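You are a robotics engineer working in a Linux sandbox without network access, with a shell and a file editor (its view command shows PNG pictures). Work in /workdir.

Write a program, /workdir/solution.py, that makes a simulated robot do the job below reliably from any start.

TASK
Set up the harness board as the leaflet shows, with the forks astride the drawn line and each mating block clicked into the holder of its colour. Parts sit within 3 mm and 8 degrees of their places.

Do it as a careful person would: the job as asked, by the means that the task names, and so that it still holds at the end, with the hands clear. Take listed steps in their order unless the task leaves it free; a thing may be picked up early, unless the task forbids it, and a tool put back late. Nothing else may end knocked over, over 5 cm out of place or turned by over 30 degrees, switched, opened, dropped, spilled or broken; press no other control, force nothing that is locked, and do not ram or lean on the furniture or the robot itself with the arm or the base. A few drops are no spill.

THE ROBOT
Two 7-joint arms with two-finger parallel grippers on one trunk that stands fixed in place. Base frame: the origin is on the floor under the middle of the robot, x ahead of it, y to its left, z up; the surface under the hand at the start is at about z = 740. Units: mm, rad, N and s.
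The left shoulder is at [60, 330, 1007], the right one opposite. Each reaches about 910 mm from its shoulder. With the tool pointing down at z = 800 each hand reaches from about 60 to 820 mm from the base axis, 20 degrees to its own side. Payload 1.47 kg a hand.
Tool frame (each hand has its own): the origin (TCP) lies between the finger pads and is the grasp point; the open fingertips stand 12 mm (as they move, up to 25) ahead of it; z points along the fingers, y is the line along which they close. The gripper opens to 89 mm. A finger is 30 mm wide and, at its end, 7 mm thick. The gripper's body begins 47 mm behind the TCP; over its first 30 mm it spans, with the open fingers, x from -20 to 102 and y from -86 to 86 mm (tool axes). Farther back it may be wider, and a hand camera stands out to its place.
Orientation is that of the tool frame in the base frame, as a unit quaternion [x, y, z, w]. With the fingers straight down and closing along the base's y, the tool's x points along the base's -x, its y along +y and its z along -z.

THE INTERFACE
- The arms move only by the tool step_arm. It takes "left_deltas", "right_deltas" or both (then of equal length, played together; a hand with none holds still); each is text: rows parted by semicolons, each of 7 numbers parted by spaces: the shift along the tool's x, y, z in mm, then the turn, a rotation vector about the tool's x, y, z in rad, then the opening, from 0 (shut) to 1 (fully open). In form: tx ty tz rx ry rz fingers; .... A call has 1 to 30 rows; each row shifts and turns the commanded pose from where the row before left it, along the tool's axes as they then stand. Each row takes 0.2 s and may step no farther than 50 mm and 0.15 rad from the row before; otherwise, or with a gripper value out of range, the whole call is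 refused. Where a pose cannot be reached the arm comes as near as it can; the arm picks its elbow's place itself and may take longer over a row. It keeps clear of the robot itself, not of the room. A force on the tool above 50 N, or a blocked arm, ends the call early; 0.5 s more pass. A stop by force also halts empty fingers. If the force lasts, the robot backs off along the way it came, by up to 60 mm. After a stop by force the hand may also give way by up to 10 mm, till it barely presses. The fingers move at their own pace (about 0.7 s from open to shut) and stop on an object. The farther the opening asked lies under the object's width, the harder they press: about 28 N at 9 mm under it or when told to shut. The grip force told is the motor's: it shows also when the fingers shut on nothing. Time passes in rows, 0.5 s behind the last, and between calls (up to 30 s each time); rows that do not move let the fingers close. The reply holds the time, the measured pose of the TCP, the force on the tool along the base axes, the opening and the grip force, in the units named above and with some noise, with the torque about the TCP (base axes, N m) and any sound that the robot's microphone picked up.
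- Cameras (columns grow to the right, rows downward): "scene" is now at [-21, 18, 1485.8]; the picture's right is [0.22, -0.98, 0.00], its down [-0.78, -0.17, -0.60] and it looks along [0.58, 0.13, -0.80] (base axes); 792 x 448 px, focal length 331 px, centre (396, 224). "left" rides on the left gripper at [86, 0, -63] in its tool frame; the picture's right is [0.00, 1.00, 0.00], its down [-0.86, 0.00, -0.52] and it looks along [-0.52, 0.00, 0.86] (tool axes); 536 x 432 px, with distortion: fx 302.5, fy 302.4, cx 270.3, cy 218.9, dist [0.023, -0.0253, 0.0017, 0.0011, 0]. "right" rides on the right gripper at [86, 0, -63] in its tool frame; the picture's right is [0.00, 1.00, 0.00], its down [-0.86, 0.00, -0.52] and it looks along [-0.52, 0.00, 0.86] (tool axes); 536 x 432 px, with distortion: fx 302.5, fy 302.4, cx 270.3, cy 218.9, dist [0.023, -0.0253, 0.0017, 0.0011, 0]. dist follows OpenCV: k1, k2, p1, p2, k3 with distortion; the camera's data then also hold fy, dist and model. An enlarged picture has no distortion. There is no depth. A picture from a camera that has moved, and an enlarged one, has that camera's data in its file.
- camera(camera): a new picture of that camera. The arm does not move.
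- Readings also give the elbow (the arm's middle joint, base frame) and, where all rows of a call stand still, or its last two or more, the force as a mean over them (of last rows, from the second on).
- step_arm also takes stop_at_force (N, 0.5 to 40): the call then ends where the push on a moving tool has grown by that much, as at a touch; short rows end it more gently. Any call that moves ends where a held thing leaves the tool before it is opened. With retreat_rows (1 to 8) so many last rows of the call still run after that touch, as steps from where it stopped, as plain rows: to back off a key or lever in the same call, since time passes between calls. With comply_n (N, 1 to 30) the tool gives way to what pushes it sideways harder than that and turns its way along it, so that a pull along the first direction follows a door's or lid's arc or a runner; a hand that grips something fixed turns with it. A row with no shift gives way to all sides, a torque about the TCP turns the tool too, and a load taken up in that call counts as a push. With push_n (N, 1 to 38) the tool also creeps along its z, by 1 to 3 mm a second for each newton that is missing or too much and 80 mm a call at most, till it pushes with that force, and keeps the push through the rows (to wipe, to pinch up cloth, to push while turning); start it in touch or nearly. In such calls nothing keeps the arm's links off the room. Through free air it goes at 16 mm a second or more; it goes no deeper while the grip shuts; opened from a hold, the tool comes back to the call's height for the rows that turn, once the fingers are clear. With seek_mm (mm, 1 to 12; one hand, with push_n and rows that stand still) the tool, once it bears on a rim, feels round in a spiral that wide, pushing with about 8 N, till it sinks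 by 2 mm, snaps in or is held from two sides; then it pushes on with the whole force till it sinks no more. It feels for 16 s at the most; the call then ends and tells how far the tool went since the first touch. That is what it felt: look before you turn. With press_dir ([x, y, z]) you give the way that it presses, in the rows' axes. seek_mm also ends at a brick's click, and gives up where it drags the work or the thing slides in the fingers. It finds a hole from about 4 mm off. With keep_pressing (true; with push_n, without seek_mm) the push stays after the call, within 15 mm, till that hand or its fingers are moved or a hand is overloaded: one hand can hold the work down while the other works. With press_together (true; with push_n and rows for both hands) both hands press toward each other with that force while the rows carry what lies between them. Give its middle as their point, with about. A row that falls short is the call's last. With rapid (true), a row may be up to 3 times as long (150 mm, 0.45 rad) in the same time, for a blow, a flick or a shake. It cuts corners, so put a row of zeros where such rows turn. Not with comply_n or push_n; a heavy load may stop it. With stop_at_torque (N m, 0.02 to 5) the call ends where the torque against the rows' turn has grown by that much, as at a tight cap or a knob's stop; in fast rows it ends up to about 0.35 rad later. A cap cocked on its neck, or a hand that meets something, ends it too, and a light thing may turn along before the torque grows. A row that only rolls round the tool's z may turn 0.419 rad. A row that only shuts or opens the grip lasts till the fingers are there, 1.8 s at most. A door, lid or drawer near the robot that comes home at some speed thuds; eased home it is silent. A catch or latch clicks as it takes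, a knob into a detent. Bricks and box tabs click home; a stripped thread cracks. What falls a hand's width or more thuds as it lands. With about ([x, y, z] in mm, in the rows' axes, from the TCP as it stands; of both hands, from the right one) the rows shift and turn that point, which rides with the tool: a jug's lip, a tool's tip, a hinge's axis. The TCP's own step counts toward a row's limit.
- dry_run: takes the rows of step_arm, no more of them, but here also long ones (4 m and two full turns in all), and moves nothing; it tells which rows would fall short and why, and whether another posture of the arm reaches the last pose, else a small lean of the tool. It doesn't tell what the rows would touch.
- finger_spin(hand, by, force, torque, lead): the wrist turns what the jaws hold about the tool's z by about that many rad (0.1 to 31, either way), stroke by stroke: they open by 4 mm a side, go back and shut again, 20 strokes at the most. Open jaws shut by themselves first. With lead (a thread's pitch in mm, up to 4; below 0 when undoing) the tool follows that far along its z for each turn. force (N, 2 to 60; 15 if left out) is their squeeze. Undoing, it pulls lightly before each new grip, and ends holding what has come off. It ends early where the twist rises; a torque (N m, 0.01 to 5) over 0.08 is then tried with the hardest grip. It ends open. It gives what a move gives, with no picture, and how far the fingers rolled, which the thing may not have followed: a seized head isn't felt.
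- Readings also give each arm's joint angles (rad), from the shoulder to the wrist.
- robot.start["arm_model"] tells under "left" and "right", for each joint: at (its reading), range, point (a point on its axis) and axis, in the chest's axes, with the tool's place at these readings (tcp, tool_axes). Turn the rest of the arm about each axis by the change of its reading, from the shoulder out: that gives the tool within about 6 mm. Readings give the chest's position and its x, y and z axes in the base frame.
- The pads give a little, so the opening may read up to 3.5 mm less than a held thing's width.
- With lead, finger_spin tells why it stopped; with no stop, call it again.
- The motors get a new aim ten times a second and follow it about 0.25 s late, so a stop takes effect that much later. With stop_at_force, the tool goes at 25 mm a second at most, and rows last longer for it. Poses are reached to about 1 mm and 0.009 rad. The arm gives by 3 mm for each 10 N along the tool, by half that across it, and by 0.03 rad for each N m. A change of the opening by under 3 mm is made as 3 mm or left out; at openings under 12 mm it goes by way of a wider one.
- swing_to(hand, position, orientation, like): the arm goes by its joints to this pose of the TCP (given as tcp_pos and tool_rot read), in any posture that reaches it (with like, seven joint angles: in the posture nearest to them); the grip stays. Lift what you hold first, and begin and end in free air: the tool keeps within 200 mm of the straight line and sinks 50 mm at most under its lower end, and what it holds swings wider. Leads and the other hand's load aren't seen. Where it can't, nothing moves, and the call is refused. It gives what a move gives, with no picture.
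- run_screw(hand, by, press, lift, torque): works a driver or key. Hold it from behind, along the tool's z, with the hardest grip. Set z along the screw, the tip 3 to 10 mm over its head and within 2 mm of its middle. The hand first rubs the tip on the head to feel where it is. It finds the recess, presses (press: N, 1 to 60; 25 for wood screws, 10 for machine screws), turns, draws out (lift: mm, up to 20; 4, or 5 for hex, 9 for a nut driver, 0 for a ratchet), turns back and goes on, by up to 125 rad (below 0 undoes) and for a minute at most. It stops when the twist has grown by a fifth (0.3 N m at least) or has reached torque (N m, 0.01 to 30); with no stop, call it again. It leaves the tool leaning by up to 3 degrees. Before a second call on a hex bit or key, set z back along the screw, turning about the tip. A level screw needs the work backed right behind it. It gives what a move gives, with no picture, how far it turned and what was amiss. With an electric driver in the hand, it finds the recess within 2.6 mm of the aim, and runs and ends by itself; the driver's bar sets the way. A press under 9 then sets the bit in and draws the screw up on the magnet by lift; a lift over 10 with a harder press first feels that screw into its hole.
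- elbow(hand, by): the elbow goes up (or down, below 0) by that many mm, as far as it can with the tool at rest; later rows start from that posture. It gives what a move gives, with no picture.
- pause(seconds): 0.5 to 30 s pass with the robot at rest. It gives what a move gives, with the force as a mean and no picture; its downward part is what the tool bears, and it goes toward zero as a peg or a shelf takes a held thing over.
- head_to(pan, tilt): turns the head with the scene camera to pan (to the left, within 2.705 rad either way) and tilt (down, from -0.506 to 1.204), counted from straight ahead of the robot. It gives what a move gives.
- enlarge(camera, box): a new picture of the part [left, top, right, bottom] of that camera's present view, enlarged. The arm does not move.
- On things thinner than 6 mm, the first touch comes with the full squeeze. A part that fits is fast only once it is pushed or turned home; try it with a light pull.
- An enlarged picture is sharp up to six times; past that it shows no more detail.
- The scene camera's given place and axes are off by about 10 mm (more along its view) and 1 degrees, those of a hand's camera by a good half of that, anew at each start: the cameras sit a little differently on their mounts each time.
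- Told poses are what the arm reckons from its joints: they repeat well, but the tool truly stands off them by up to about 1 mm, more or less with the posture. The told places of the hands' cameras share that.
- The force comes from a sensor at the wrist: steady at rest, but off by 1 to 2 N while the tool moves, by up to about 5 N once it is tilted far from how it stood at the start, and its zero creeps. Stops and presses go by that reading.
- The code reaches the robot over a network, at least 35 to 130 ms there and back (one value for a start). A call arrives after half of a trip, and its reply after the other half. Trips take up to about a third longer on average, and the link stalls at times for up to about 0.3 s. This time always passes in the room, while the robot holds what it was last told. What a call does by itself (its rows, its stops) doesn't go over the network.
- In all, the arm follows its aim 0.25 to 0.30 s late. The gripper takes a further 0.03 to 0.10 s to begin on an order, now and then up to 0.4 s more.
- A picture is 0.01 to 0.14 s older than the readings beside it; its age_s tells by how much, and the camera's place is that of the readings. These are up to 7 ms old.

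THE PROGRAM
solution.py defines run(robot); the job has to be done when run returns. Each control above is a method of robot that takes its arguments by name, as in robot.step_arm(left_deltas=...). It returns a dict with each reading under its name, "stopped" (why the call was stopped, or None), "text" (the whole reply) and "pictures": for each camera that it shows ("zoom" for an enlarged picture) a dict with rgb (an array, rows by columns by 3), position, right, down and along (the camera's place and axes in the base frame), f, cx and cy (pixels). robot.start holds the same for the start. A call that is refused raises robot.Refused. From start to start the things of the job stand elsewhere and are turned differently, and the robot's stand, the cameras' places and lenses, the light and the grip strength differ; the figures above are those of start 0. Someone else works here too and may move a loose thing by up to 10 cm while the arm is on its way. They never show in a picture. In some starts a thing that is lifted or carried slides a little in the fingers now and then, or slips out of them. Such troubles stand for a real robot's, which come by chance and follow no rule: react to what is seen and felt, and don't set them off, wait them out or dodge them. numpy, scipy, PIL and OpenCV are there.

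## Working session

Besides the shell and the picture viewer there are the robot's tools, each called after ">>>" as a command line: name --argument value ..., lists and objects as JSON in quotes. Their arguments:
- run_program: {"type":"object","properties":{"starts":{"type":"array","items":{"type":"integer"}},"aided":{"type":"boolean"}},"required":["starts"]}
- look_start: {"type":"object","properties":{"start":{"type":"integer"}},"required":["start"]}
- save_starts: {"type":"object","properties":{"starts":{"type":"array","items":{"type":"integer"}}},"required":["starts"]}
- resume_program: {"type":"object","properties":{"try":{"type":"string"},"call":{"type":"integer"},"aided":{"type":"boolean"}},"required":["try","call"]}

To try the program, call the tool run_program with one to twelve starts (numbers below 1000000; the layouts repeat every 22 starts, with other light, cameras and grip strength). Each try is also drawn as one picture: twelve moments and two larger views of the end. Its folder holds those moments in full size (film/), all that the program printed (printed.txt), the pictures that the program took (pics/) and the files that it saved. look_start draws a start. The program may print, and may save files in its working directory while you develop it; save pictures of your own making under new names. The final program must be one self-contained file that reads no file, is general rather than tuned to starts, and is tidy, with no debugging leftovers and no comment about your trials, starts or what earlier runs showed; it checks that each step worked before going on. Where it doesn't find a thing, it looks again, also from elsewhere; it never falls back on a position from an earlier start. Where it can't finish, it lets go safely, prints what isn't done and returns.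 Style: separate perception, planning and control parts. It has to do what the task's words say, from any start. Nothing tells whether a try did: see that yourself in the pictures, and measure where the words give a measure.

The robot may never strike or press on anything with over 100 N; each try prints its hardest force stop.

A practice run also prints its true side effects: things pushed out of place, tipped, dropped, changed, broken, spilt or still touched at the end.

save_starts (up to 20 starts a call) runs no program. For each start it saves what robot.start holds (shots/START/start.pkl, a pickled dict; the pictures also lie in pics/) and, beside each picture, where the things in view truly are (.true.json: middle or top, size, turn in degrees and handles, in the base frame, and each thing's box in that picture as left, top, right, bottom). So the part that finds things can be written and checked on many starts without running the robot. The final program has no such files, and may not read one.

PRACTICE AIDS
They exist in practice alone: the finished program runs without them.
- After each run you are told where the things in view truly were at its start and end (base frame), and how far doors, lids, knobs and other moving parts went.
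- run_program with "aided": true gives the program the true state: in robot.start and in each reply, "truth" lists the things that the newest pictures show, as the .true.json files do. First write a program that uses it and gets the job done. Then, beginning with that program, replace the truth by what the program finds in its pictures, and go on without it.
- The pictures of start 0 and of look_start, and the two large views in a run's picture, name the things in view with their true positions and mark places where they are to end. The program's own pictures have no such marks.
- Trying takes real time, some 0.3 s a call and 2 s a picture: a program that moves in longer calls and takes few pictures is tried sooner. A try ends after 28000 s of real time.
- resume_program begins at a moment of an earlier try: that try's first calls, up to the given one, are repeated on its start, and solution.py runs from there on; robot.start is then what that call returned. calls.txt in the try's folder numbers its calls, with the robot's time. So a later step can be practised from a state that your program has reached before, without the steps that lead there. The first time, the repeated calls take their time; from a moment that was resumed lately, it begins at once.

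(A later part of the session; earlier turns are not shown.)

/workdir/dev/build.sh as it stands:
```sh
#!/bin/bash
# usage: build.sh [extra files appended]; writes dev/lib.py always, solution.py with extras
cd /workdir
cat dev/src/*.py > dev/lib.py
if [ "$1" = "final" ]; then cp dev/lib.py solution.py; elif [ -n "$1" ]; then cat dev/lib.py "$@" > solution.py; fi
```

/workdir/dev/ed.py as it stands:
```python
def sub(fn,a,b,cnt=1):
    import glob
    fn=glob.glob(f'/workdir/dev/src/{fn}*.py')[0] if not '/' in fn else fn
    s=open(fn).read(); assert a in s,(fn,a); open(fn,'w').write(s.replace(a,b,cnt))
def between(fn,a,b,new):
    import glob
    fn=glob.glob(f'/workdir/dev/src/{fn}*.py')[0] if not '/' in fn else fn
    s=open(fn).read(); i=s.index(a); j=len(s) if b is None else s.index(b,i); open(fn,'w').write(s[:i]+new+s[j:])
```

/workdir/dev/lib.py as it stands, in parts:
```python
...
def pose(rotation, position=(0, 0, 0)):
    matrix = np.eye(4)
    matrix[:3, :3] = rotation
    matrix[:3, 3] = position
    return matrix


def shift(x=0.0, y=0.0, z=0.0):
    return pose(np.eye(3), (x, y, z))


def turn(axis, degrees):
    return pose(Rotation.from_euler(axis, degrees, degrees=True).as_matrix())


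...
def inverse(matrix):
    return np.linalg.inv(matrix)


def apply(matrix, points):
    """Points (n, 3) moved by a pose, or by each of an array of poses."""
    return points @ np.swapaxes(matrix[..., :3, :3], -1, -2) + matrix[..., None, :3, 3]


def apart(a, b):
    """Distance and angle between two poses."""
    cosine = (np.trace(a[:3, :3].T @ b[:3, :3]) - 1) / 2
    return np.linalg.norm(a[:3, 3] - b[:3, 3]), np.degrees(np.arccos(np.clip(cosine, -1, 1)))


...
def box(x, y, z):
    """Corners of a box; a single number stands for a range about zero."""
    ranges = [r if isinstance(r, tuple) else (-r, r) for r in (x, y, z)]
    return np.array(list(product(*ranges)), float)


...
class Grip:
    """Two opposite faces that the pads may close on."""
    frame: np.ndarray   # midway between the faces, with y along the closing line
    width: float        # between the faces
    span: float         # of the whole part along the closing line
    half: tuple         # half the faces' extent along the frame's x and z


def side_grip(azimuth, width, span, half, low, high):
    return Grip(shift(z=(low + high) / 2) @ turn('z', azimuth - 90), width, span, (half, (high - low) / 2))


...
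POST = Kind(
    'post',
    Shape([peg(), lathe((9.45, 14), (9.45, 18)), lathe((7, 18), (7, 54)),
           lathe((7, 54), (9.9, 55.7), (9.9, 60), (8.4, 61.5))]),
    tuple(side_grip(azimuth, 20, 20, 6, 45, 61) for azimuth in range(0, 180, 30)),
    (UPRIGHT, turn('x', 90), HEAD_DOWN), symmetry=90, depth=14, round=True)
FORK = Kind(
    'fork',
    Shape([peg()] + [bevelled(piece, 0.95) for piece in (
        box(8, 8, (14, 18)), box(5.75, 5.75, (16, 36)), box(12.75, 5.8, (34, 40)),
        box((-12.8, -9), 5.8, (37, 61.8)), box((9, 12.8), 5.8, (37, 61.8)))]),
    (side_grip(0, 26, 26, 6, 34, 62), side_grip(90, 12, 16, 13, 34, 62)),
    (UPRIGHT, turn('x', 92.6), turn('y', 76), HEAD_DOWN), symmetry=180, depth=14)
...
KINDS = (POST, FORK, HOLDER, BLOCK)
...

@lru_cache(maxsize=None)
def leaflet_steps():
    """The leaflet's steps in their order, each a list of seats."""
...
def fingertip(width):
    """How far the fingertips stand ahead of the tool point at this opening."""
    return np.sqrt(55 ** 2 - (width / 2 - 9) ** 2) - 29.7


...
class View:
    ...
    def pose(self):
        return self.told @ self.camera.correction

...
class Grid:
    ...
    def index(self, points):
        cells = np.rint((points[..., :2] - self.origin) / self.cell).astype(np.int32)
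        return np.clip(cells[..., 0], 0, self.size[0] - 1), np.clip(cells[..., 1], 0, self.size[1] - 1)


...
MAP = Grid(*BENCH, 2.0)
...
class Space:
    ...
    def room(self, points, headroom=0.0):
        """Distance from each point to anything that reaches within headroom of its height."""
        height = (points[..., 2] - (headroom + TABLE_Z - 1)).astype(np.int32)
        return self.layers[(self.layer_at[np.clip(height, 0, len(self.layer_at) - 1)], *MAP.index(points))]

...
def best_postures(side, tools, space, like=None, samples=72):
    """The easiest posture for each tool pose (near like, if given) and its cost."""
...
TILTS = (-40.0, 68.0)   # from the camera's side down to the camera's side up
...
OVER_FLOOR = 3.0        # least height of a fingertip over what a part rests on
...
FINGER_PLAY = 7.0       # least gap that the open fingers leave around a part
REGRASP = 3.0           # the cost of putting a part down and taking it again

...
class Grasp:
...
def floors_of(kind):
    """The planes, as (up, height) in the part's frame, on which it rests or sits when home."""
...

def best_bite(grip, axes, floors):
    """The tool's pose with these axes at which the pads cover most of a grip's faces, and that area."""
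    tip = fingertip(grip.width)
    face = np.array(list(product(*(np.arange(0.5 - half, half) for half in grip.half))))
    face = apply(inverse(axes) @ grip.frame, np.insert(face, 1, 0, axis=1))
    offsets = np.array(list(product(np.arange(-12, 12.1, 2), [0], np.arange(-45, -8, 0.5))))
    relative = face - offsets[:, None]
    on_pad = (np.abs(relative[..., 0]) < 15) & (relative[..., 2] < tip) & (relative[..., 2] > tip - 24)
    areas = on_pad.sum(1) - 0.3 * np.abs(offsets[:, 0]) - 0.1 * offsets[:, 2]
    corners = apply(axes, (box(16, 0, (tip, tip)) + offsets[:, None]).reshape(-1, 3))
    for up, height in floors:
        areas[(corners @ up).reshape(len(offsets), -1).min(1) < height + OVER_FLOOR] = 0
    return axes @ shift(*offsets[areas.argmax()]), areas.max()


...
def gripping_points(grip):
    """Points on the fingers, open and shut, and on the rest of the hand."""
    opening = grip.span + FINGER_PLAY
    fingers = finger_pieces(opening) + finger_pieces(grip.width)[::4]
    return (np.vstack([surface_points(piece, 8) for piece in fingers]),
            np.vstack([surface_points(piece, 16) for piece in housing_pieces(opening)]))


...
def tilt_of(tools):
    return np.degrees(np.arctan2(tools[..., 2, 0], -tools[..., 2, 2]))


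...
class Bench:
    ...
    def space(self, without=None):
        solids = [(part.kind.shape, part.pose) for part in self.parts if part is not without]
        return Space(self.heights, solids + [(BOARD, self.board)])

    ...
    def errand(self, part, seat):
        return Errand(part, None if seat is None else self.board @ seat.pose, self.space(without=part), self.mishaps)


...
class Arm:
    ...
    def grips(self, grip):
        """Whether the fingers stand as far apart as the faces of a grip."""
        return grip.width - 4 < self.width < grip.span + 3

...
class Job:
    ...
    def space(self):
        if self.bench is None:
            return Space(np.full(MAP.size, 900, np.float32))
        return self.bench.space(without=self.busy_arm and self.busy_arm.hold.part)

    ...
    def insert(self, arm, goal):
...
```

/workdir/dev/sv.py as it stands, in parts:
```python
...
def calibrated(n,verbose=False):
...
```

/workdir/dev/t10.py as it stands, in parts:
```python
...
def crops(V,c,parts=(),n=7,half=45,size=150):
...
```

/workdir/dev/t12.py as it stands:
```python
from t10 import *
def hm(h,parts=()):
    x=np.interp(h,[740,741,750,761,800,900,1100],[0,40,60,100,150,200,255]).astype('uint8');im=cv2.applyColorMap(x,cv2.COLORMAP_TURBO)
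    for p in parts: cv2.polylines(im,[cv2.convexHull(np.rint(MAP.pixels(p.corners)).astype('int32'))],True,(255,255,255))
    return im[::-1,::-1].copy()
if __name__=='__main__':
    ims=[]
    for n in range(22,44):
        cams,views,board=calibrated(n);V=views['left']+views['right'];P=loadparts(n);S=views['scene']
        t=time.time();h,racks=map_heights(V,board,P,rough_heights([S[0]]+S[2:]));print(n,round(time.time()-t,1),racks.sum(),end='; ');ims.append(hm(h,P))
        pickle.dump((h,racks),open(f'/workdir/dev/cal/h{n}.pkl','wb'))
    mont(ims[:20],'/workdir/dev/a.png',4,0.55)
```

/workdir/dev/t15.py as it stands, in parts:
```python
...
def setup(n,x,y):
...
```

```bash
cd /workdir/dev && python - <<'E'
from ed import *
sub('10',"""    half: tuple         # half the faces' extent along the frame's x and z
""","""    half: tuple         # half the faces' extent along the frame's x and z
    cost: float = 0.0   # of how poorly the hand's camera sees the part in this grip
""")
sub('10',"""def side_grip(azimuth, width, span, half, low, high):
    return Grip(shift(z=(low + high) / 2) @ turn('z', azimuth - 90), width, span, (half, (high - low) / 2))""",
"""def side_grip(azimuth, width, span, half, low, high, cost=0.0):
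    return Grip(shift(z=(low + high) / 2) @ turn('z', azimuth - 90), width, span, (half, (high - low) / 2), cost)""")
sub('10',"side_grip(azimuth, 20, 20, 6, 45, 61)","side_grip(azimuth, 20, 20, 6, 52, 63)")
sub('10',"side_grip(90, 12, 16, 13, 34, 62))","side_grip(90, 12, 16, 13, 34, 62, cost=5))")
between('44','def best_bite','@lru_cache(maxsize=None)\ndef gripping_points','''def best_bite(grip, axes, floors, depth):
    """The tool's pose with these axes at which the pads cover most of a grip's faces, and that area.

    The faces count up to depth mm behind the fingertips.
    """
    tip = fingertip(grip.width)
    face = np.array(list(product(*(np.arange(0.5 - half, half) for half in grip.half))))
    face = apply(inverse(axes) @ grip.frame, np.insert(face, 1, 0, axis=1))
    offsets = np.array(list(product(np.arange(-12, 12.1, 2), [0], np.arange(-45, 5, 0.5))))
    relative = face - offsets[:, None]
    on_pad = (np.abs(relative[..., 0]) < 15) & (relative[..., 2] < tip) & (relative[..., 2] > tip - depth)
    merits = on_pad.sum(1) - 0.3 * np.abs(offsets[:, 0]) + 0.1 * offsets[:, 2]
    corners = apply(axes, (box(16, 0, (tip, tip)) + offsets[:, None]).reshape(-1, 3))
    for up, height in floors:
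        merits[(corners @ up).reshape(len(offsets), -1).min(1) < height + OVER_FLOOR] = 0
    return axes @ shift(*offsets[merits.argmax()]), merits.max()


@lru_cache(maxsize=None)
def grasps_of(kind):
    """The grasps that work between any two ways of resting or sitting."""
    grasps, floors = [], floors_of(kind)
    for grip, angle in product(kind.grips, np.arange(28) * 90 / 7):
        axes = grip.frame @ turn('y', angle)
        facing = [(up, height) for up, height in floors
                  if up @ axes[:3, 2] < -np.cos(np.radians(TILTS[1])) and abs(up @ axes[:3, 1]) < 0.1]
        bites = []
        for (depth, extra), pair in product(BITES, combinations_with_replacement(facing, 2)):
            tool, area = best_bite(grip, axes, pair, depth)
            if area > 50 and all(apart(tool, other)[0] > (3 if extra else 0.1) for other, _ in bites):
                bites.append((tool, 150 / area + grip.cost + extra))
        grasps += [Grasp(tool @ turn('z', flip), grip, cost) for tool, cost in bites for flip in (0, 180)]
    return grasps


''')
sub('44',"REGRASP = 3.0 ","BITES = ((29, 0.0), (13, 2.0))  # how deep a part goes between the fingers, and the cost of that\nREGRASP = 3.0 ")
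E
./build.sh; export OMP_NUM_THREADS=1 OPENBLAS_NUM_THREADS=1; python - <<'E'
import sys; sys.path.insert(0,'/workdir/dev')
from lib import *
import time
np.set_printoptions(precision=1,suppress=True)
for k in KINDS:
    t=time.time();g=grasps_of(k);print(k.name,len(g),'%.1fs'%(time.time()-t))
    if k in (POST,FORK):
        for x in g[::2]:
            if x.grip is k.grips[0] and x.tool[2,2]<0.01 and (x.tool[:3,2]@x.grip.frame[:3,0])>-0.01:
                print('   ang %.0f'%np.degrees(np.arccos(-x.tool[2,2])), 'grip origin behind tip', (apply(inverse(x.tool),x.grip.frame[None,:3,3])[0]-(0,0,fingertip(x.grip.width)))[::2], 'cost %.1f'%x.cost)
E
time python t13.py
```

```text
post 660 2.5s
   ang 90 grip origin behind tip [ 0.  -6.8] cost 1.2
   ang 77 grip origin behind tip [-6.  -4.8] cost 1.3
   ang 64 grip origin behind tip [  0.  -21.8] cost 1.1
   ang 64 grip origin behind tip [-8.  -3.8] cost 1.4
   ang 64 grip origin behind tip [ 0.  -6.3] cost 3.2
   ang 51 grip origin behind tip [ -0.  -21.3] cost 1.1
   ang 51 grip origin behind tip [-10.   -3.8] cost 1.5
   ang 51 grip origin behind tip [ 0.  -6.8] cost 3.2
   ang 39 grip origin behind tip [  0.  -21.3] cost 1.1
   ang 39 grip origin behind tip [-12.   -5.8] cost 1.6
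   ang 39 grip origin behind tip [ 0.  -6.8] cost 3.2
   ang 39 grip origin behind tip [-10.   -3.3] cost 3.6
   ang 26 grip origin behind tip [  0.  -21.8] cost 1.1
   ang 26 grip origin behind tip [-12.   -7.3] cost 1.6
   ang 26 grip origin behind tip [ 0.  -6.8] cost 3.2
   ang 26 grip origin behind tip [-10.   -3.3] cost 3.6
   ang 13 grip origin behind tip [ -0.  -22.8] cost 1.1
   ang 13 grip origin behind tip [ 0.  -6.8] cost 3.2
   ang 0 grip origin behind tip [  0.  -23.8] cost 1.1
   ang 0 grip origin behind tip [-0.  -7.8] cost 3.2
fork 304 3.2s
   ang 90 grip origin behind tip [ 0.  -2.7] cost 0.6
   ang 77 grip origin behind tip [-2.   0.3] cost 1.0
   ang 64 grip origin behind tip [ -0.  -18.2] cost 0.4
   ang 64 grip origin behind tip [-12.   -1.7] cost 1.6
   ang 64 grip origin behind tip [ 0.  -5.7] cost 2.6
   ang 51 grip origin behind tip [  0.  -16.2] cost 0.4
   ang 51 grip origin behind tip [-12.   -1.2] cost 2.1
   ang 51 grip origin behind tip [ 0.  -6.7] cost 2.6
   ang 39 grip origin behind tip [  0.  -14.7] cost 0.4
   ang 39 grip origin behind tip [-12.   -0.2] cost 2.2
   ang 39 grip origin behind tip [ 0.  -6.7] cost 2.7
   ang 26 grip origin behind tip [ -0.  -14.7] cost 0.4
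   ang 26 grip origin behind tip [-12.    0.3] cost 1.9
   ang 26 grip origin behind tip [ 0.  -8.2] cost 2.9
   ang 13 grip origin behind tip [ -0.  -14.7] cost 0.4
   ang 13 grip origin behind tip [ 0.  -9.2] cost 2.9
   ang 0 grip origin behind tip [  0.  -15.2] cost 0.4
holder 446 3.6s
block 524 3.1s
22 20s 17: pL-26>-26(4) hR26~26(5) bR-26~64(6) bR64>-26(7) bR64>-26(5)
23 21s 18: fL-13>-13(7) fR3~3(11) fL54>-39(5) bR51~-39(6) bR64>-26(4) bR51~-39(7)
24 7s 16: bR64>-26(5) bL64>-26(4) bR51~-39(6)
25 11s 20: pR-26>-26(3) hR-26~-26(10) hR-26>64(7) hR64~-26(6) bL-26~64(6) bR-39~51(6) bR-13~-13(10) bR51~-39(5)
26 9s 18: pL-26>-26(3) fL-13>-13(7) bR51~-39(6) bR-26~64(6) bR51~-39(6)
27 9s 17: hR-26~-26(5) bR64>-26(4) bL-13~-13(10) bR51~-39(6)
28 11s 19: pL-26>-26(3) fL-26>-26(2) fL51>51(7) hR26>26(3) bR51~-39(7) bL26~26(11) bL64>-26(4) bR26~26(10) bL51~-39(6)
29 8s 18: pL-26>-26(3) pL-26>-26(3) bR-26~64(6) bR51~-39(7) bL51~-39(7)
30 12s 18: pL0~0(11) pL64>-26(4) fR-26>-26(3) fL-26>-26(8) FAIL[('fork', [584.0, 335.0, 752.0])] hL26>26(3) bR51~-39(6) bR-13~-13(10) bL64>-26(5) bR-26~64(6)
31 11s 15: pL-26>-26(3) bR64>-26(5) bR-26~64(6) FAIL[('block', [734.0, 6.0, 749.0])]
32 7s 17: pL-26>-26(2) hR39>39(7) bR51~-39(6) bR64>-26(4) bR-26~64(6)
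33 9s 18: fL-39>-39(6) bL51~-39(6) bR0~0(10) bR64>-26(4) bR51~-39(6)
34 8s 17: fL13>13(7) fL-13>-13(7) bR-26~64(6) bR0~0(9) bL64>-26(5) bL64>-26(5)
35 10s 19: pL-26>-26(3) fR26>26(4) fL10~10(11) fR54>-39(6) bR0~0(10) bR51~-39(6) bL64>-26(6) bR-26~64(6)
36 7s 16: fL-13>-13(7) bR64>-26(6) bR64>-26(4) bR51~-39(6)
37 10s 16: pL-26>-26(3) bL13~13(10) bR64>-26(5) bR-26~64(6) FAIL[('block', [745.0, 16.0, 749.0])]
38 8s 17: hR-26>-26(3) bR51~-39(6) bR51~-39(6) bL64>-26(5)
39 12s 19: pL-26>-26(3) pL-26>-26(3) fL0!-0(1) pL-0~0(11) pR51>-39(4) fL-26>-26(2) fL26>26(8) hR26>26(3) hR0~0(4) bR64>-26(6) bR64>-26(4) bR51~-39(6)
40 15s 17: pL-26>-26(3) fL-13!-13(1) fL23!23(5) FAIL[('post', [748.0, 351.0, 750.0])] fL54>-39(5) hR26>26(5) bR64>-26(6) bR64>-26(4) bR51~-39(6)
41 10s 15: pL-26>-26(3) FAIL[('holder', [393.0, -428.0, 755.0])] bR-39>51(5) bR-26~64(6) bR64>-26(4)
42 10s 17: bL51~-39(6) bR51~-39(6) bL64>-26(5)
43 11s 17: pL-26>-26(3) bR64>-26(4) bR-26~64(6) bL26~26(13) bL64>-26(4)
real	2m2.590s
user	3m53.904s
sys	0m1.105s
```

```bash
cd /workdir/dev && cat t15.py; cat t10.py | head -30; cat dbg.py; ls /workdir/shots/41/pics 2>/dev/null; ls /workdir/runs/015_start41/pics | head -40
```

```text
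from t12 import *
def setup(n,x,y):
    cor,board=pickle.load(open(f'/workdir/dev/cal/{n}.pkl','rb'));h,racks=pickle.load(open(f'/workdir/dev/cal/h{n}.pkl','rb'))
    P=loadparts(n);p=min(P,key=lambda p:np.linalg.norm(p.middle[:2]-(x,y)))
    b=Bench(board,P,h,racks,[]);seat=None
    for step in leaflet_steps():
        if step[0].kind is p.kind:
            seat=[s for s in step if s.colour==p.colour][0];break
        for s in step:
            q=[q for q in b.loose_parts() if q.kind is s.kind and q.colour==s.colour]
            if q: q[0].seat=s
    b.move_board(board)
    return b,p,seat
def why(side,grasps,where,space):
    out=[]
    for g in grasps:
        t=where@g.tool
        if not upright_enough(t): continue
        ik=best_postures(side,t[None],space)[1][0];f,h=gripping_points(g.grip)
        out.append((g.grip.width,round(tilt_of(t)),round(np.degrees(np.arctan2(-t[1,0],-t[0,0]))),round(ik,1),int(space.clearance(t[None],f,1.5)[0]),int(space.clearance(t[None],h,4)[0])))
    return out
if __name__=='__main__':
  for n,x,y in [(30,584,336),(31,734,6),(37,745,16),(40,749,351),(41,393,-428)]:
    b,p,seat=setup(n,x,y);e=b.errand(p,seat);print(n,p.kind.name,'board',b.board[:2,3],yaw_of(b.board),'seat',(b.board@seat.pose)[:3,3])
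    for s in SIDES:
        w=[o for o in why(s,e.grasps,p.pose,e.space) if np.isfinite(o[3])]
        print(' ',s,sorted(set(w),key=lambda o:-min(o[4],o[5]-2))[:8])
    if n==41:
      for s in SIDES:
        w=[o for tt in symmetric_turns(p.kind) for o in why(s,e.grasps,b.board@seat.pose@tt,e.space) if np.isfinite(o[3])]
        print('  seat',s,sorted(set(w),key=lambda o:-min(o[4],o[5]-2))[:8])
from sv import *
def crops(V,c,parts=(),n=7,half=45,size=150):
    vs=[v for v in V if v.contains(v.project(np.array(c,float)+box(10,10,10))[0]).all()]
    vs=sorted(vs,key=lambda v:np.linalg.norm(v.eye-c)/v.f)[:n];a=[];b=[]
    for v in vs:
        u,d=v.project(np.array([c],float));k=size/2/(half*v.f/d[0]);M=np.array([[k,0,size/2-k*u[0,0]],[0,k,size/2-k*u[0,1]]])
        im=cv2.warpAffine(bgr(v),M,(size,size),flags=cv2.INTER_CUBIC);l=cv2.warpAffine(lab(v),M,(size,size),flags=cv2.INTER_NEAREST)
        for p in parts:
            m=fill_hulls((size,size),[v.project(q,p.pose)[0]@M[:,:2].T+M[:,2] for q in p.kind.shape.pieces])
            cv2.drawContours(l,cv2.findContours(m,cv2.RETR_LIST,cv2.CHAIN_APPROX_NONE)[0],-1,(255,255,255),1)
        a.append(im);b.append(l)
    z=[np.zeros((size,size,3),np.uint8)]*(n-len(a))
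    return np.vstack([np.hstack(a+z),np.hstack(b+z)])
def loadparts(n): return [Part(KINDS[k],c,p) for k,c,p in pickle.load(open(f'/workdir/dev/cal/p{n}.pkl','rb'))]
if __name__=='__main__':
    rows=[]
    for a in sys.argv[1:]:
        n,*c=map(int,a.split(','))
        cams,views,board=calibrated(n);rows.append(crops(views['left']+views['right'],c,loadparts(n)))
    cv2.imwrite('/workdir/dev/a.png',np.vstack(rows))
import sys,pickle,json,time,glob
sys.path.insert(0,'/workdir/dev')
from lib import *
from mont import mont
np.set_printoptions(precision=2,suppress=True,linewidth=170)
PAL=np.array([[0,0,0],[128,0,128],[60,110,70],[60,120,190],[0,0,255],[0,255,0],[255,60,0],[0,255,255],[60,60,60],[230,230,230],[255,255,0]],np.uint8)
def bgr(v,gam=0.8): return (255*(np.clip(v.image[...,::-1],0,255)/255.)**gam).astype('uint8').copy()
def lab(v): return PAL[v.labels]
def draw(v,shape,T,fit=None,im=None,col=(255,255,255),k=1):
    if im is None: im=cv2.resize(bgr(v),None,fx=k,fy=k,interpolation=cv2.INTER_CUBIC)
    eye=apply(inverse(T),v.eye[None])[0];s=eye-shape.points
    fa,fb=(shape.face_a*s).sum(1)>0,(shape.face_b*s).sum(1)>0
    c=(fa!=fb)|(fa&fb&(shape.sharp|shape.rim));P=shape.points[c]
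    px,d=v.project(P,T);ok=(shape.first_hit(eye,P+0.2*shape.outward[c])>1-1/d)|shape.rim[c]
    for u in px[ok]:
        u=np.rint((u+.5)*k-.5).astype(int)
        if 0<=u[0]<im.shape[1] and 0<=u[1]<im.shape[0]: cv2.circle(im,tuple(int(a) for a in u),1,col,-1)
    if fit is not None:
        for e in fit.edges:
            if e.view is v:
                px,_=v.project(e.points,T);m=e.misses(T)*e.scale
                for u,n,mm,o in zip(px,e.normals,m,e.outline):
                    w=np.rint((u+n*mm+.5)*k-.5).astype(int);cv2.circle(im,tuple(int(a) for a in w),1,(255,0,255) if o else (255,200,0),-1)
    return im
def vec(T): return np.r_[T[:3,3],Rotation.from_matrix(T[:3,:3]).as_rotvec(degrees=True)]
def yaw_of(T): return np.degrees(np.arctan2(T[1,0],T[0,0]))
def load_rec(d):
    L=pickle.load(open(d+'/rec.pkl','rb'))
    for n,kw,r in L:
        if isinstance(r,dict) and r.get('pictures'):
            for p in r['pictures'].values(): p['rgb']=cv2.imdecode(np.frombuffer(p['rgb'],np.uint8),1)
    return L
000_left.json
000_left.png
000_right.json
000_right.png
000_scene.json
000_scene.png
009_scene.json
009_scene.png
010_zoom.json
010_zoom.png
011_zoom.json
011_zoom.png
012_zoom.json
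012_zoom.png
014_left.json
014_left.png
020_left.json
020_left.png
022_left.json
022_left.png
027_left.json
027_left.png
029_left.json
029_left.png
035_left.json
035_left.png
038_left.json
038_left.png
042_left.json
042_left.png
047_right.json
047_right.png
053_right.json
053_right.png
055_right.json
055_right.png
057_right.json
057_right.png
061_right.json
061_right.png
```

```bash
cd /workdir/dev && export OMP_NUM_THREADS=1 OPENBLAS_NUM_THREADS=1; python t15.py | sed 's/np.float64//g' | cut -c1-330; cat > t22.py <<'E'
from t15 import *
ims=[]
for n,x,y in [(30,584,336),(31,734,6),(37,745,16),(40,749,351),(41,393,-428)]:
    b,p,seat=setup(n,x,y);h=b.space().heights
    im=cv2.applyColorMap(np.clip((h-740)*3,0,255).astype(np.uint8),cv2.COLORMAP_TURBO)
    r,c=MAP.index(np.array([x,y,0.]));im=cv2.copyMakeBorder(im,70,70,70,70,0)[r:r+140,c:c+140][::-1,::-1]
    top=cv2.resize(im,(300,300),interpolation=0)
    cams,views,board=calibrated(n);V=views['left']+views['right'];cr=crops(V,p.middle,[],2,70,300)[:300]
    ims.append(np.vstack([top,cr[:,:300]]))
cv2.imwrite('a.png',np.hstack(ims))
E
python t22.py
```

```text
30 fork board [586.97 -59.67] -89.98111075040143 seat [626.96 -19.66 746.  ]
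  left [(12, 40, -92, (0.1), 0, 55), (12, -1, 88, (0.0), 0, 9), (12, 53, -92, (0.1), 0, 57), (12, 40, -92, (0.1), 0, 51), (12, 53, -92, (0.1), 0, 41), (12, 53, -92, (0.1), 0, 47), (12, 40, -92, (0.1), 0, 63), (12, 40, -92, (0.1), 0, 41)]
  right [(12, 65, -92, (2.5), 0, 0), (12, 65, -92, (2.6), 0, 0), (12, 65, -92, (2.0), 0, 0), (12, 65, -92, (2.3), 0, 0)]
31 block board [592.98   7.08] -88.59694735087177 seat [570.05 126.56 765.  ]
  left [(28, -13, -9, (0.8), 9, 1), (28, -26, -9, (0.0), 9, 0), (28, 39, 171, (0.2), 0, 0), (28, -26, -9, (0.0), 5, 0), (28, -26, -9, (0.0), 0, 0), (28, -39, -9, (0.2), 0, 0), (28, 39, 171, (0.1), 11, 0), (28, -39, -9, (0.1), 11, 0)]
  right [(28, -13, -9, (1.6), 9, 1), (30, 64, -99, (0.4), 0, 0), (28, 39, 171, (0.2), 0, 0), (30, 64, -99, (0.3), 0, 0), (28, 64, 171, (0.5), 0, 0), (28, 26, 171, (0.0), 5, 0), (28, 13, 171, (1.6), 9, 0), (30, 51, -99, (0.2), 0, 0)]
37 block board [602.28  50.24] -90.75690842328841 seat [583.87 170.49 765.  ]
  left [(28, 26, -145, (1.1), 3, 1), (28, 26, -145, (0.7), 5, 1), (28, 64, -145, (0.6), 0, 0), (28, 51, -145, (0.4), 0, 0), (30, 51, 125, (0.4), 0, 0), (28, -39, 35, (0.4), 0, 0), (30, -26, -55, (0.0), 7, 0), (28, -26, 35, (0.7), 0, 0)]
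  right [(28, 26, -145, (0.0), 5, 1), (28, 26, -145, (0.0), 3, 1), (28, 51, -145, (0.5), 0, 0), (28, -26, 35, (0.1), 3, 0), (28, 51, -145, (0.4), 7, 0), (28, 26, -145, (0.0), 0, 0), (28, -39, 35, (0.1), 5, 0), (28, -39, 35, (0.1), 0, 0)]
40 post board [643.65  43.33] -83.1951340063458 seat [708.87 171.96 746.  ]
  left [(20, -39, -43, (0.2), 0, 3), (20, 51, 137, (0.3), 0, 44), (20, 0, 137, (1.0), 0, 3), (20, 0, -43, (1.0), 0, 56), (20, 13, 137, (0.0), 0, 23), (20, 64, 137, (0.5), 0, 3), (20, 39, 137, (0.2), 0, 73), (20, 51, 137, (0.3), 0, 46)]
  right []
41 holder board [635.56 -65.57] -92.28422395674907 seat [ 690.73 -187.86  746.  ]
  left []
  right [(26, 64, 60, (0.1), 125, 128), (26, 51, 60, (0.1), 123, 123), (26, 51, 60, (0.1), 120, 118), (26, 51, 60, (0.1), 115, 118), (26, 39, 60, (0.1), 113, 113), (26, 39, 60, (0.1), 111, 111), (26, 51, 60, (0.1), 108, 122), (26, 39, 60, (0.1), 111, 109)]
  seat left [(26, -39, -2, (1.0), 0, 19), (26, 39, 178, (1.0), 0, 29), (26, 39, 178, (1.0), 0, 3), (26, 51, 178, (0.4), 0, 1), (26, 51, 178, (0.5), 0, 1), (26, 51, 178, (0.5), 0, 0), (26, 51, 178, (0.6), 0, 0), (26, -39, -2, (1.0), 0, 0)]
  seat right [(56, -13, -92, (0.0), 1, 3), (56, 26, 88, (0.2), 1, 3), (26, 0, -2, (0.2), 1, 23), (56, -26, -92, (0.2), 1, 3), (56, 13, 88, (0.0), 1, 3), (26, -26, -2, (0.0), 0, 51), (56, 39, 88, (1.1), 0, 3), (26, 0, -2, (0.1), 0, 23)]
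```

View /workdir/dev/a.png

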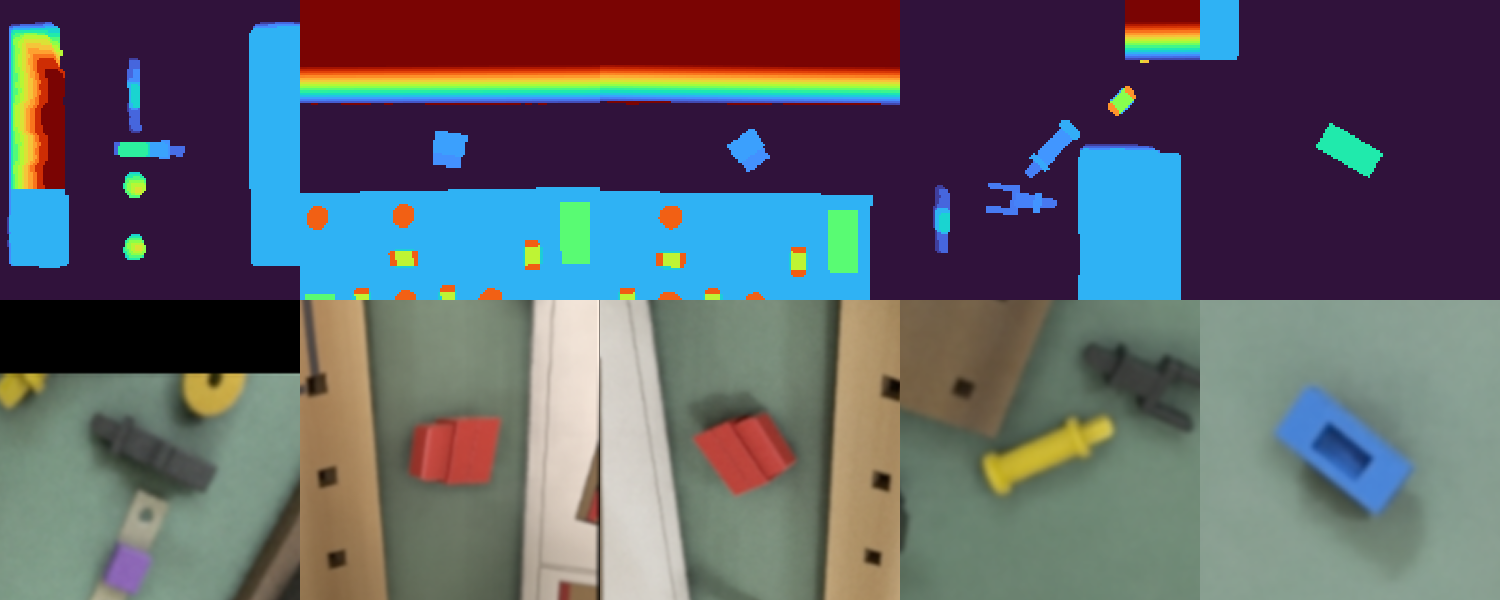

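```bash
cd /workdir/dev && export OMP_NUM_THREADS=1 OPENBLAS_NUM_THREADS=1; cat > t22.py <<'E'
from t15 import *
n=41;b,p,seat=setup(n,393,-428);e=b.errand(p,seat);h=e.space.heights
x,y=690,-188
im=cv2.applyColorMap(np.clip((h-740)*3,0,255).astype(np.uint8),cv2.COLORMAP_TURBO)
r,c=MAP.index(np.array([x,y,0.]));im=cv2.copyMakeBorder(im,70,70,70,70,0)[r:r+140,c:c+140][::-1,::-1]
top=cv2.resize(im,(420,420),interpolation=0)
cams,views,board=calibrated(n);V=views['left']+views['right'];cr=crops(V,np.array([x,y,760.]),[],2,120,420)[:420]
cv2.imwrite('a.png',np.hstack([top,cr]))
for g in e.grasps:
    t=b.board@seat.pose@g.tool
    if g.grip.width==56 and abs(tilt_of(t))<15 and abs(t[2,1])<.1:
        f,hh=gripping_points(g.grip);rf=e.space.room(apply(t,f),1.5);rh=e.space.room(apply(t,hh),4)
        print(round(tilt_of(t)),t[:3,3],rf.min(),f[rf.argmin()],apply(t,f)[rf.argmin()],rh.min(),hh[rh.argmin()],best_postures('right',t[None],e.space)[1])
E
python t22.py
```

```text
-13 [ 690.62 -190.49  783.47] 0 [16.   31.5  20.49] [ 722.54 -180.71  759.94] 1 [-20.    84.5  -73.84] [0.01]
13 [ 690.62 -190.49  783.47] 0 [-16.    31.5   20.49] [ 659.59 -178.2   759.94] 1 [ 20.   -84.5  -73.84] [0.01]
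-13 [ 690.78 -186.65  791.31] 0 [ 10.5   79.5  -46.01] [ 771.03 -169.36  833.84] 1 [-20.    84.5  -62.68] [0.01]
13 [ 690.78 -186.65  791.31] 0 [-10.5  -79.5  -46.01] [ 771.03 -169.36  833.84] 1 [ 20.   -84.5  -62.68] [0.01]
-13 [ 690.75 -187.31  788.39] 0 [ 10.5   79.5  -46.01] [ 771.   -170.02  830.91] 1 [-20.    84.5  -62.68] [0.01]
13 [ 690.75 -187.31  788.39] 0 [-10.5  -79.5  -46.01] [ 771.   -170.02  830.91] 1 [ 20.   -84.5  -62.68] [0.01]
-13 [ 690.79 -186.42  774.34] 0 [-16.    31.5   20.49] [ 721.46 -207.82  757.92] 1 [-20.    84.5  -62.68] [0.01]
13 [ 690.79 -186.42  774.34] 0 [-16.    31.5   12.89] [ 659.82 -172.44  758.21] 1 [ 20.   -84.5  -62.68] [0.01]
-13 [ 691.09 -178.8   780.8 ] 0 [ 0.   31.5  20.49] [ 722.38 -184.61  760.83] 3 [-20.   84.5 -85. ] [0.01]
13 [ 691.09 -178.8   780.8 ] 0 [-16.    31.5   20.49] [ 660.06 -166.51  757.27] 3 [  6.67 -84.5  -85.  ] [0.01]
-13 [ 690.83 -185.37  787.94] 1 [-17.5   79.5  -46.01] [ 769.99 -195.35  836.7 ] 1 [-20.    84.5  -51.51] [0.01]
13 [ 690.83 -185.37  787.94] 1 [-10.5  -79.5  -46.01] [ 771.08 -168.08  830.47] 1 [ 20.   -84.5  -51.51] [0.01]
-13 [ 690.91 -183.31  787.99] 1 [-17.5   79.5  -46.01] [ 770.08 -193.29  836.74] 3 [-20.   84.5 -85. ] [0.01]
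13 [ 690.91 -183.31  787.99] 1 [ -3.5  -79.5  -46.01] [ 770.89 -172.84  832.07] 3 [ -6.67 -84.5  -51.51] [0.01]
-13 [ 690.87 -184.42  783.11] 0 [ 8.   31.5  20.49] [ 722.47 -182.44  761.36] 1 [-20.    84.5  -51.51] [0.01]
13 [ 690.87 -184.42  783.11] 0 [-16.    31.5   20.49] [ 659.83 -172.13  759.58] 1 [ 20.   -84.5  -51.51] [0.01]
0 [ 690.49 -193.86  783.  ] 0 [-16.    28.    21.91] [ 717.83 -210.96  761.09] 3 [ -6.67  84.5  -85.  ] [0.01]
0 [ 690.49 -193.86  783.  ] 0 [-16.    28.    21.91] [ 663.15 -176.76  761.09] 3 [-20.  -84.5 -85. ] [0.]
0 [ 690.73 -187.86  791.  ] 1 [-10.5   79.5  -46.01] [ 769.75 -201.52  837.01] 1 [ -6.67  84.5  -85.  ] [0.]
0 [ 690.73 -187.86  791.  ] 1 [-17.5  -79.5  -46.01] [ 770.86 -173.55  837.01] 1 [  6.67 -84.5  -85.  ] [0.]
0 [ 690.57 -191.86  786.  ] 1 [ -3.5   79.5  -46.01] [ 769.87 -198.53  832.01] 1 [ -6.67  84.5  -85.  ] [0.01]
0 [ 690.57 -191.86  786.  ] 1 [-17.5  -79.5  -46.01] [ 770.7  -177.54  832.01] 1 [  6.67 -84.5  -85.  ] [0.]
0 [ 690.73 -187.86  771.  ] 0 [-16.    31.5   12.89] [ 721.57 -205.11  758.11] 1 [ -6.67  84.5  -85.  ] [0.]
0 [ 690.73 -187.86  771.  ] 0 [-16.    31.5   12.89] [ 659.89 -170.62  758.11] 1 [  6.67 -84.5  -85.  ] [0.]
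0 [ 690.97 -181.87  783.  ] 0 [-16.    28.    21.91] [ 718.31 -198.97  761.09] 3 [ -6.67  84.5  -85.  ] [0.]
0 [ 690.97 -181.87  783.  ] 0 [-16.    28.    21.91] [ 663.63 -164.77  761.09] 3 [ -6.67 -84.5  -85.  ] [0.]
0 [ 690.73 -187.86  785.  ] 1 [-10.5   79.5  -46.01] [ 769.75 -201.52  831.01] 1 [ -6.67  84.5  -85.  ] [0.]
0 [ 690.73 -187.86  785.  ] 1 [-17.5  -79.5  -46.01] [ 770.86 -173.55  831.01] 1 [  6.67 -84.5  -85.  ] [0.]
0 [ 690.89 -183.87  786.  ] 0 [ 17.5   79.5  -46.01] [ 771.02 -169.55  832.01] 3 [ -6.67  84.5  -85.  ] [0.]
0 [ 690.89 -183.87  786.  ] 0 [-17.5  -79.5  -46.01] [ 771.02 -169.55  832.01] 3 [-20.  -84.5 -85. ] [0.]
0 [ 690.73 -187.86  781.5 ] 0 [-16.    31.5   20.49] [ 721.57 -205.11  761.01] 1 [ -6.67  84.5  -85.  ] [0.]
0 [ 690.73 -187.86  781.5 ] 0 [-16.    31.5   20.49] [ 659.89 -170.62  761.01] 1 [  6.67 -84.5  -85.  ] [0.]
13 [ 690.37 -196.93  780.8 ] 0 [-16.    31.5   20.49] [ 721.4  -209.22  757.27] 1 [ 20.   84.5 -85. ] [0.01]
-13 [ 690.37 -196.93  780.8 ] 0 [ 0.   31.5  20.49] [ 659.07 -191.12  760.83] 1 [-20.  -84.5 -85. ] [0.01]
13 [ 690.68 -189.08  791.31] 1 [  3.5   79.5  -46.01] [ 769.85 -199.07  836.95] 1 [  6.67  84.5  -73.84] [0.01]
-13 [ 690.68 -189.08  791.31] 1 [-17.5  -79.5  -46.01] [ 770.39 -185.43  840.07] 1 [ -6.67 -84.5  -73.84] [0.01]
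13 [ 690.55 -192.42  787.99] 1 [  3.5   79.5  -46.01] [ 769.71 -202.41  833.62] 1 [  6.67  84.5  -51.51] [0.01]
-13 [ 690.55 -192.42  787.99] 1 [-17.5  -79.5  -46.01] [ 770.26 -188.77  836.74] 1 [ -6.67 -84.5  -51.51] [0.01]
13 [ 690.67 -189.31  774.34] 0 [-16.    31.5   12.89] [ 721.64 -203.29  758.21] 1 [  6.67  84.5  -73.84] [0.01]
-13 [ 690.67 -189.31  774.34] 0 [-16.    31.5   20.49] [ 660.   -167.91  757.92] 1 [ -6.67 -84.5  -73.84] [0.01]
13 [ 690.83 -185.24  783.47] 0 [-16.    31.5   20.49] [ 721.87 -197.53  759.94] 1 [  6.67  84.5  -85.  ] [0.01]
-13 [ 690.83 -185.24  783.47] 0 [16.   31.5  20.49] [ 658.92 -195.02  759.94] 1 [ -6.67 -84.5  -85.  ] [0.01]
13 [ 690.63 -190.36  787.94] 1 [  3.5   79.5  -46.01] [ 769.79 -200.35  833.58] 1 [  6.67  84.5  -62.68] [0.01]
-13 [ 690.63 -190.36  787.94] 1 [-17.5  -79.5  -46.01] [ 770.34 -186.71  836.7 ] 1 [ -6.67 -84.5  -62.68] [0.01]
13 [ 690.71 -188.41  788.39] 1 [  3.5   79.5  -46.01] [ 769.87 -198.4   834.03] 1 [  6.67  84.5  -73.84] [0.01]
-13 [ 690.71 -188.41  788.39] 1 [-17.5  -79.5  -46.01] [ 770.42 -184.77  837.14] 1 [ -6.67 -84.5  -73.84] [0.01]
13 [ 690.59 -191.31  783.11] 0 [-16.    31.5   20.49] [ 721.63 -203.6   759.58] 1 [  6.67  84.5  -62.68] [0.01]
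-13 [ 690.59 -191.31  783.11] 0 [ 8.   31.5  20.49] [ 658.99 -193.29  761.36] 1 [ -6.67 -84.5  -62.68] [0.01]
```

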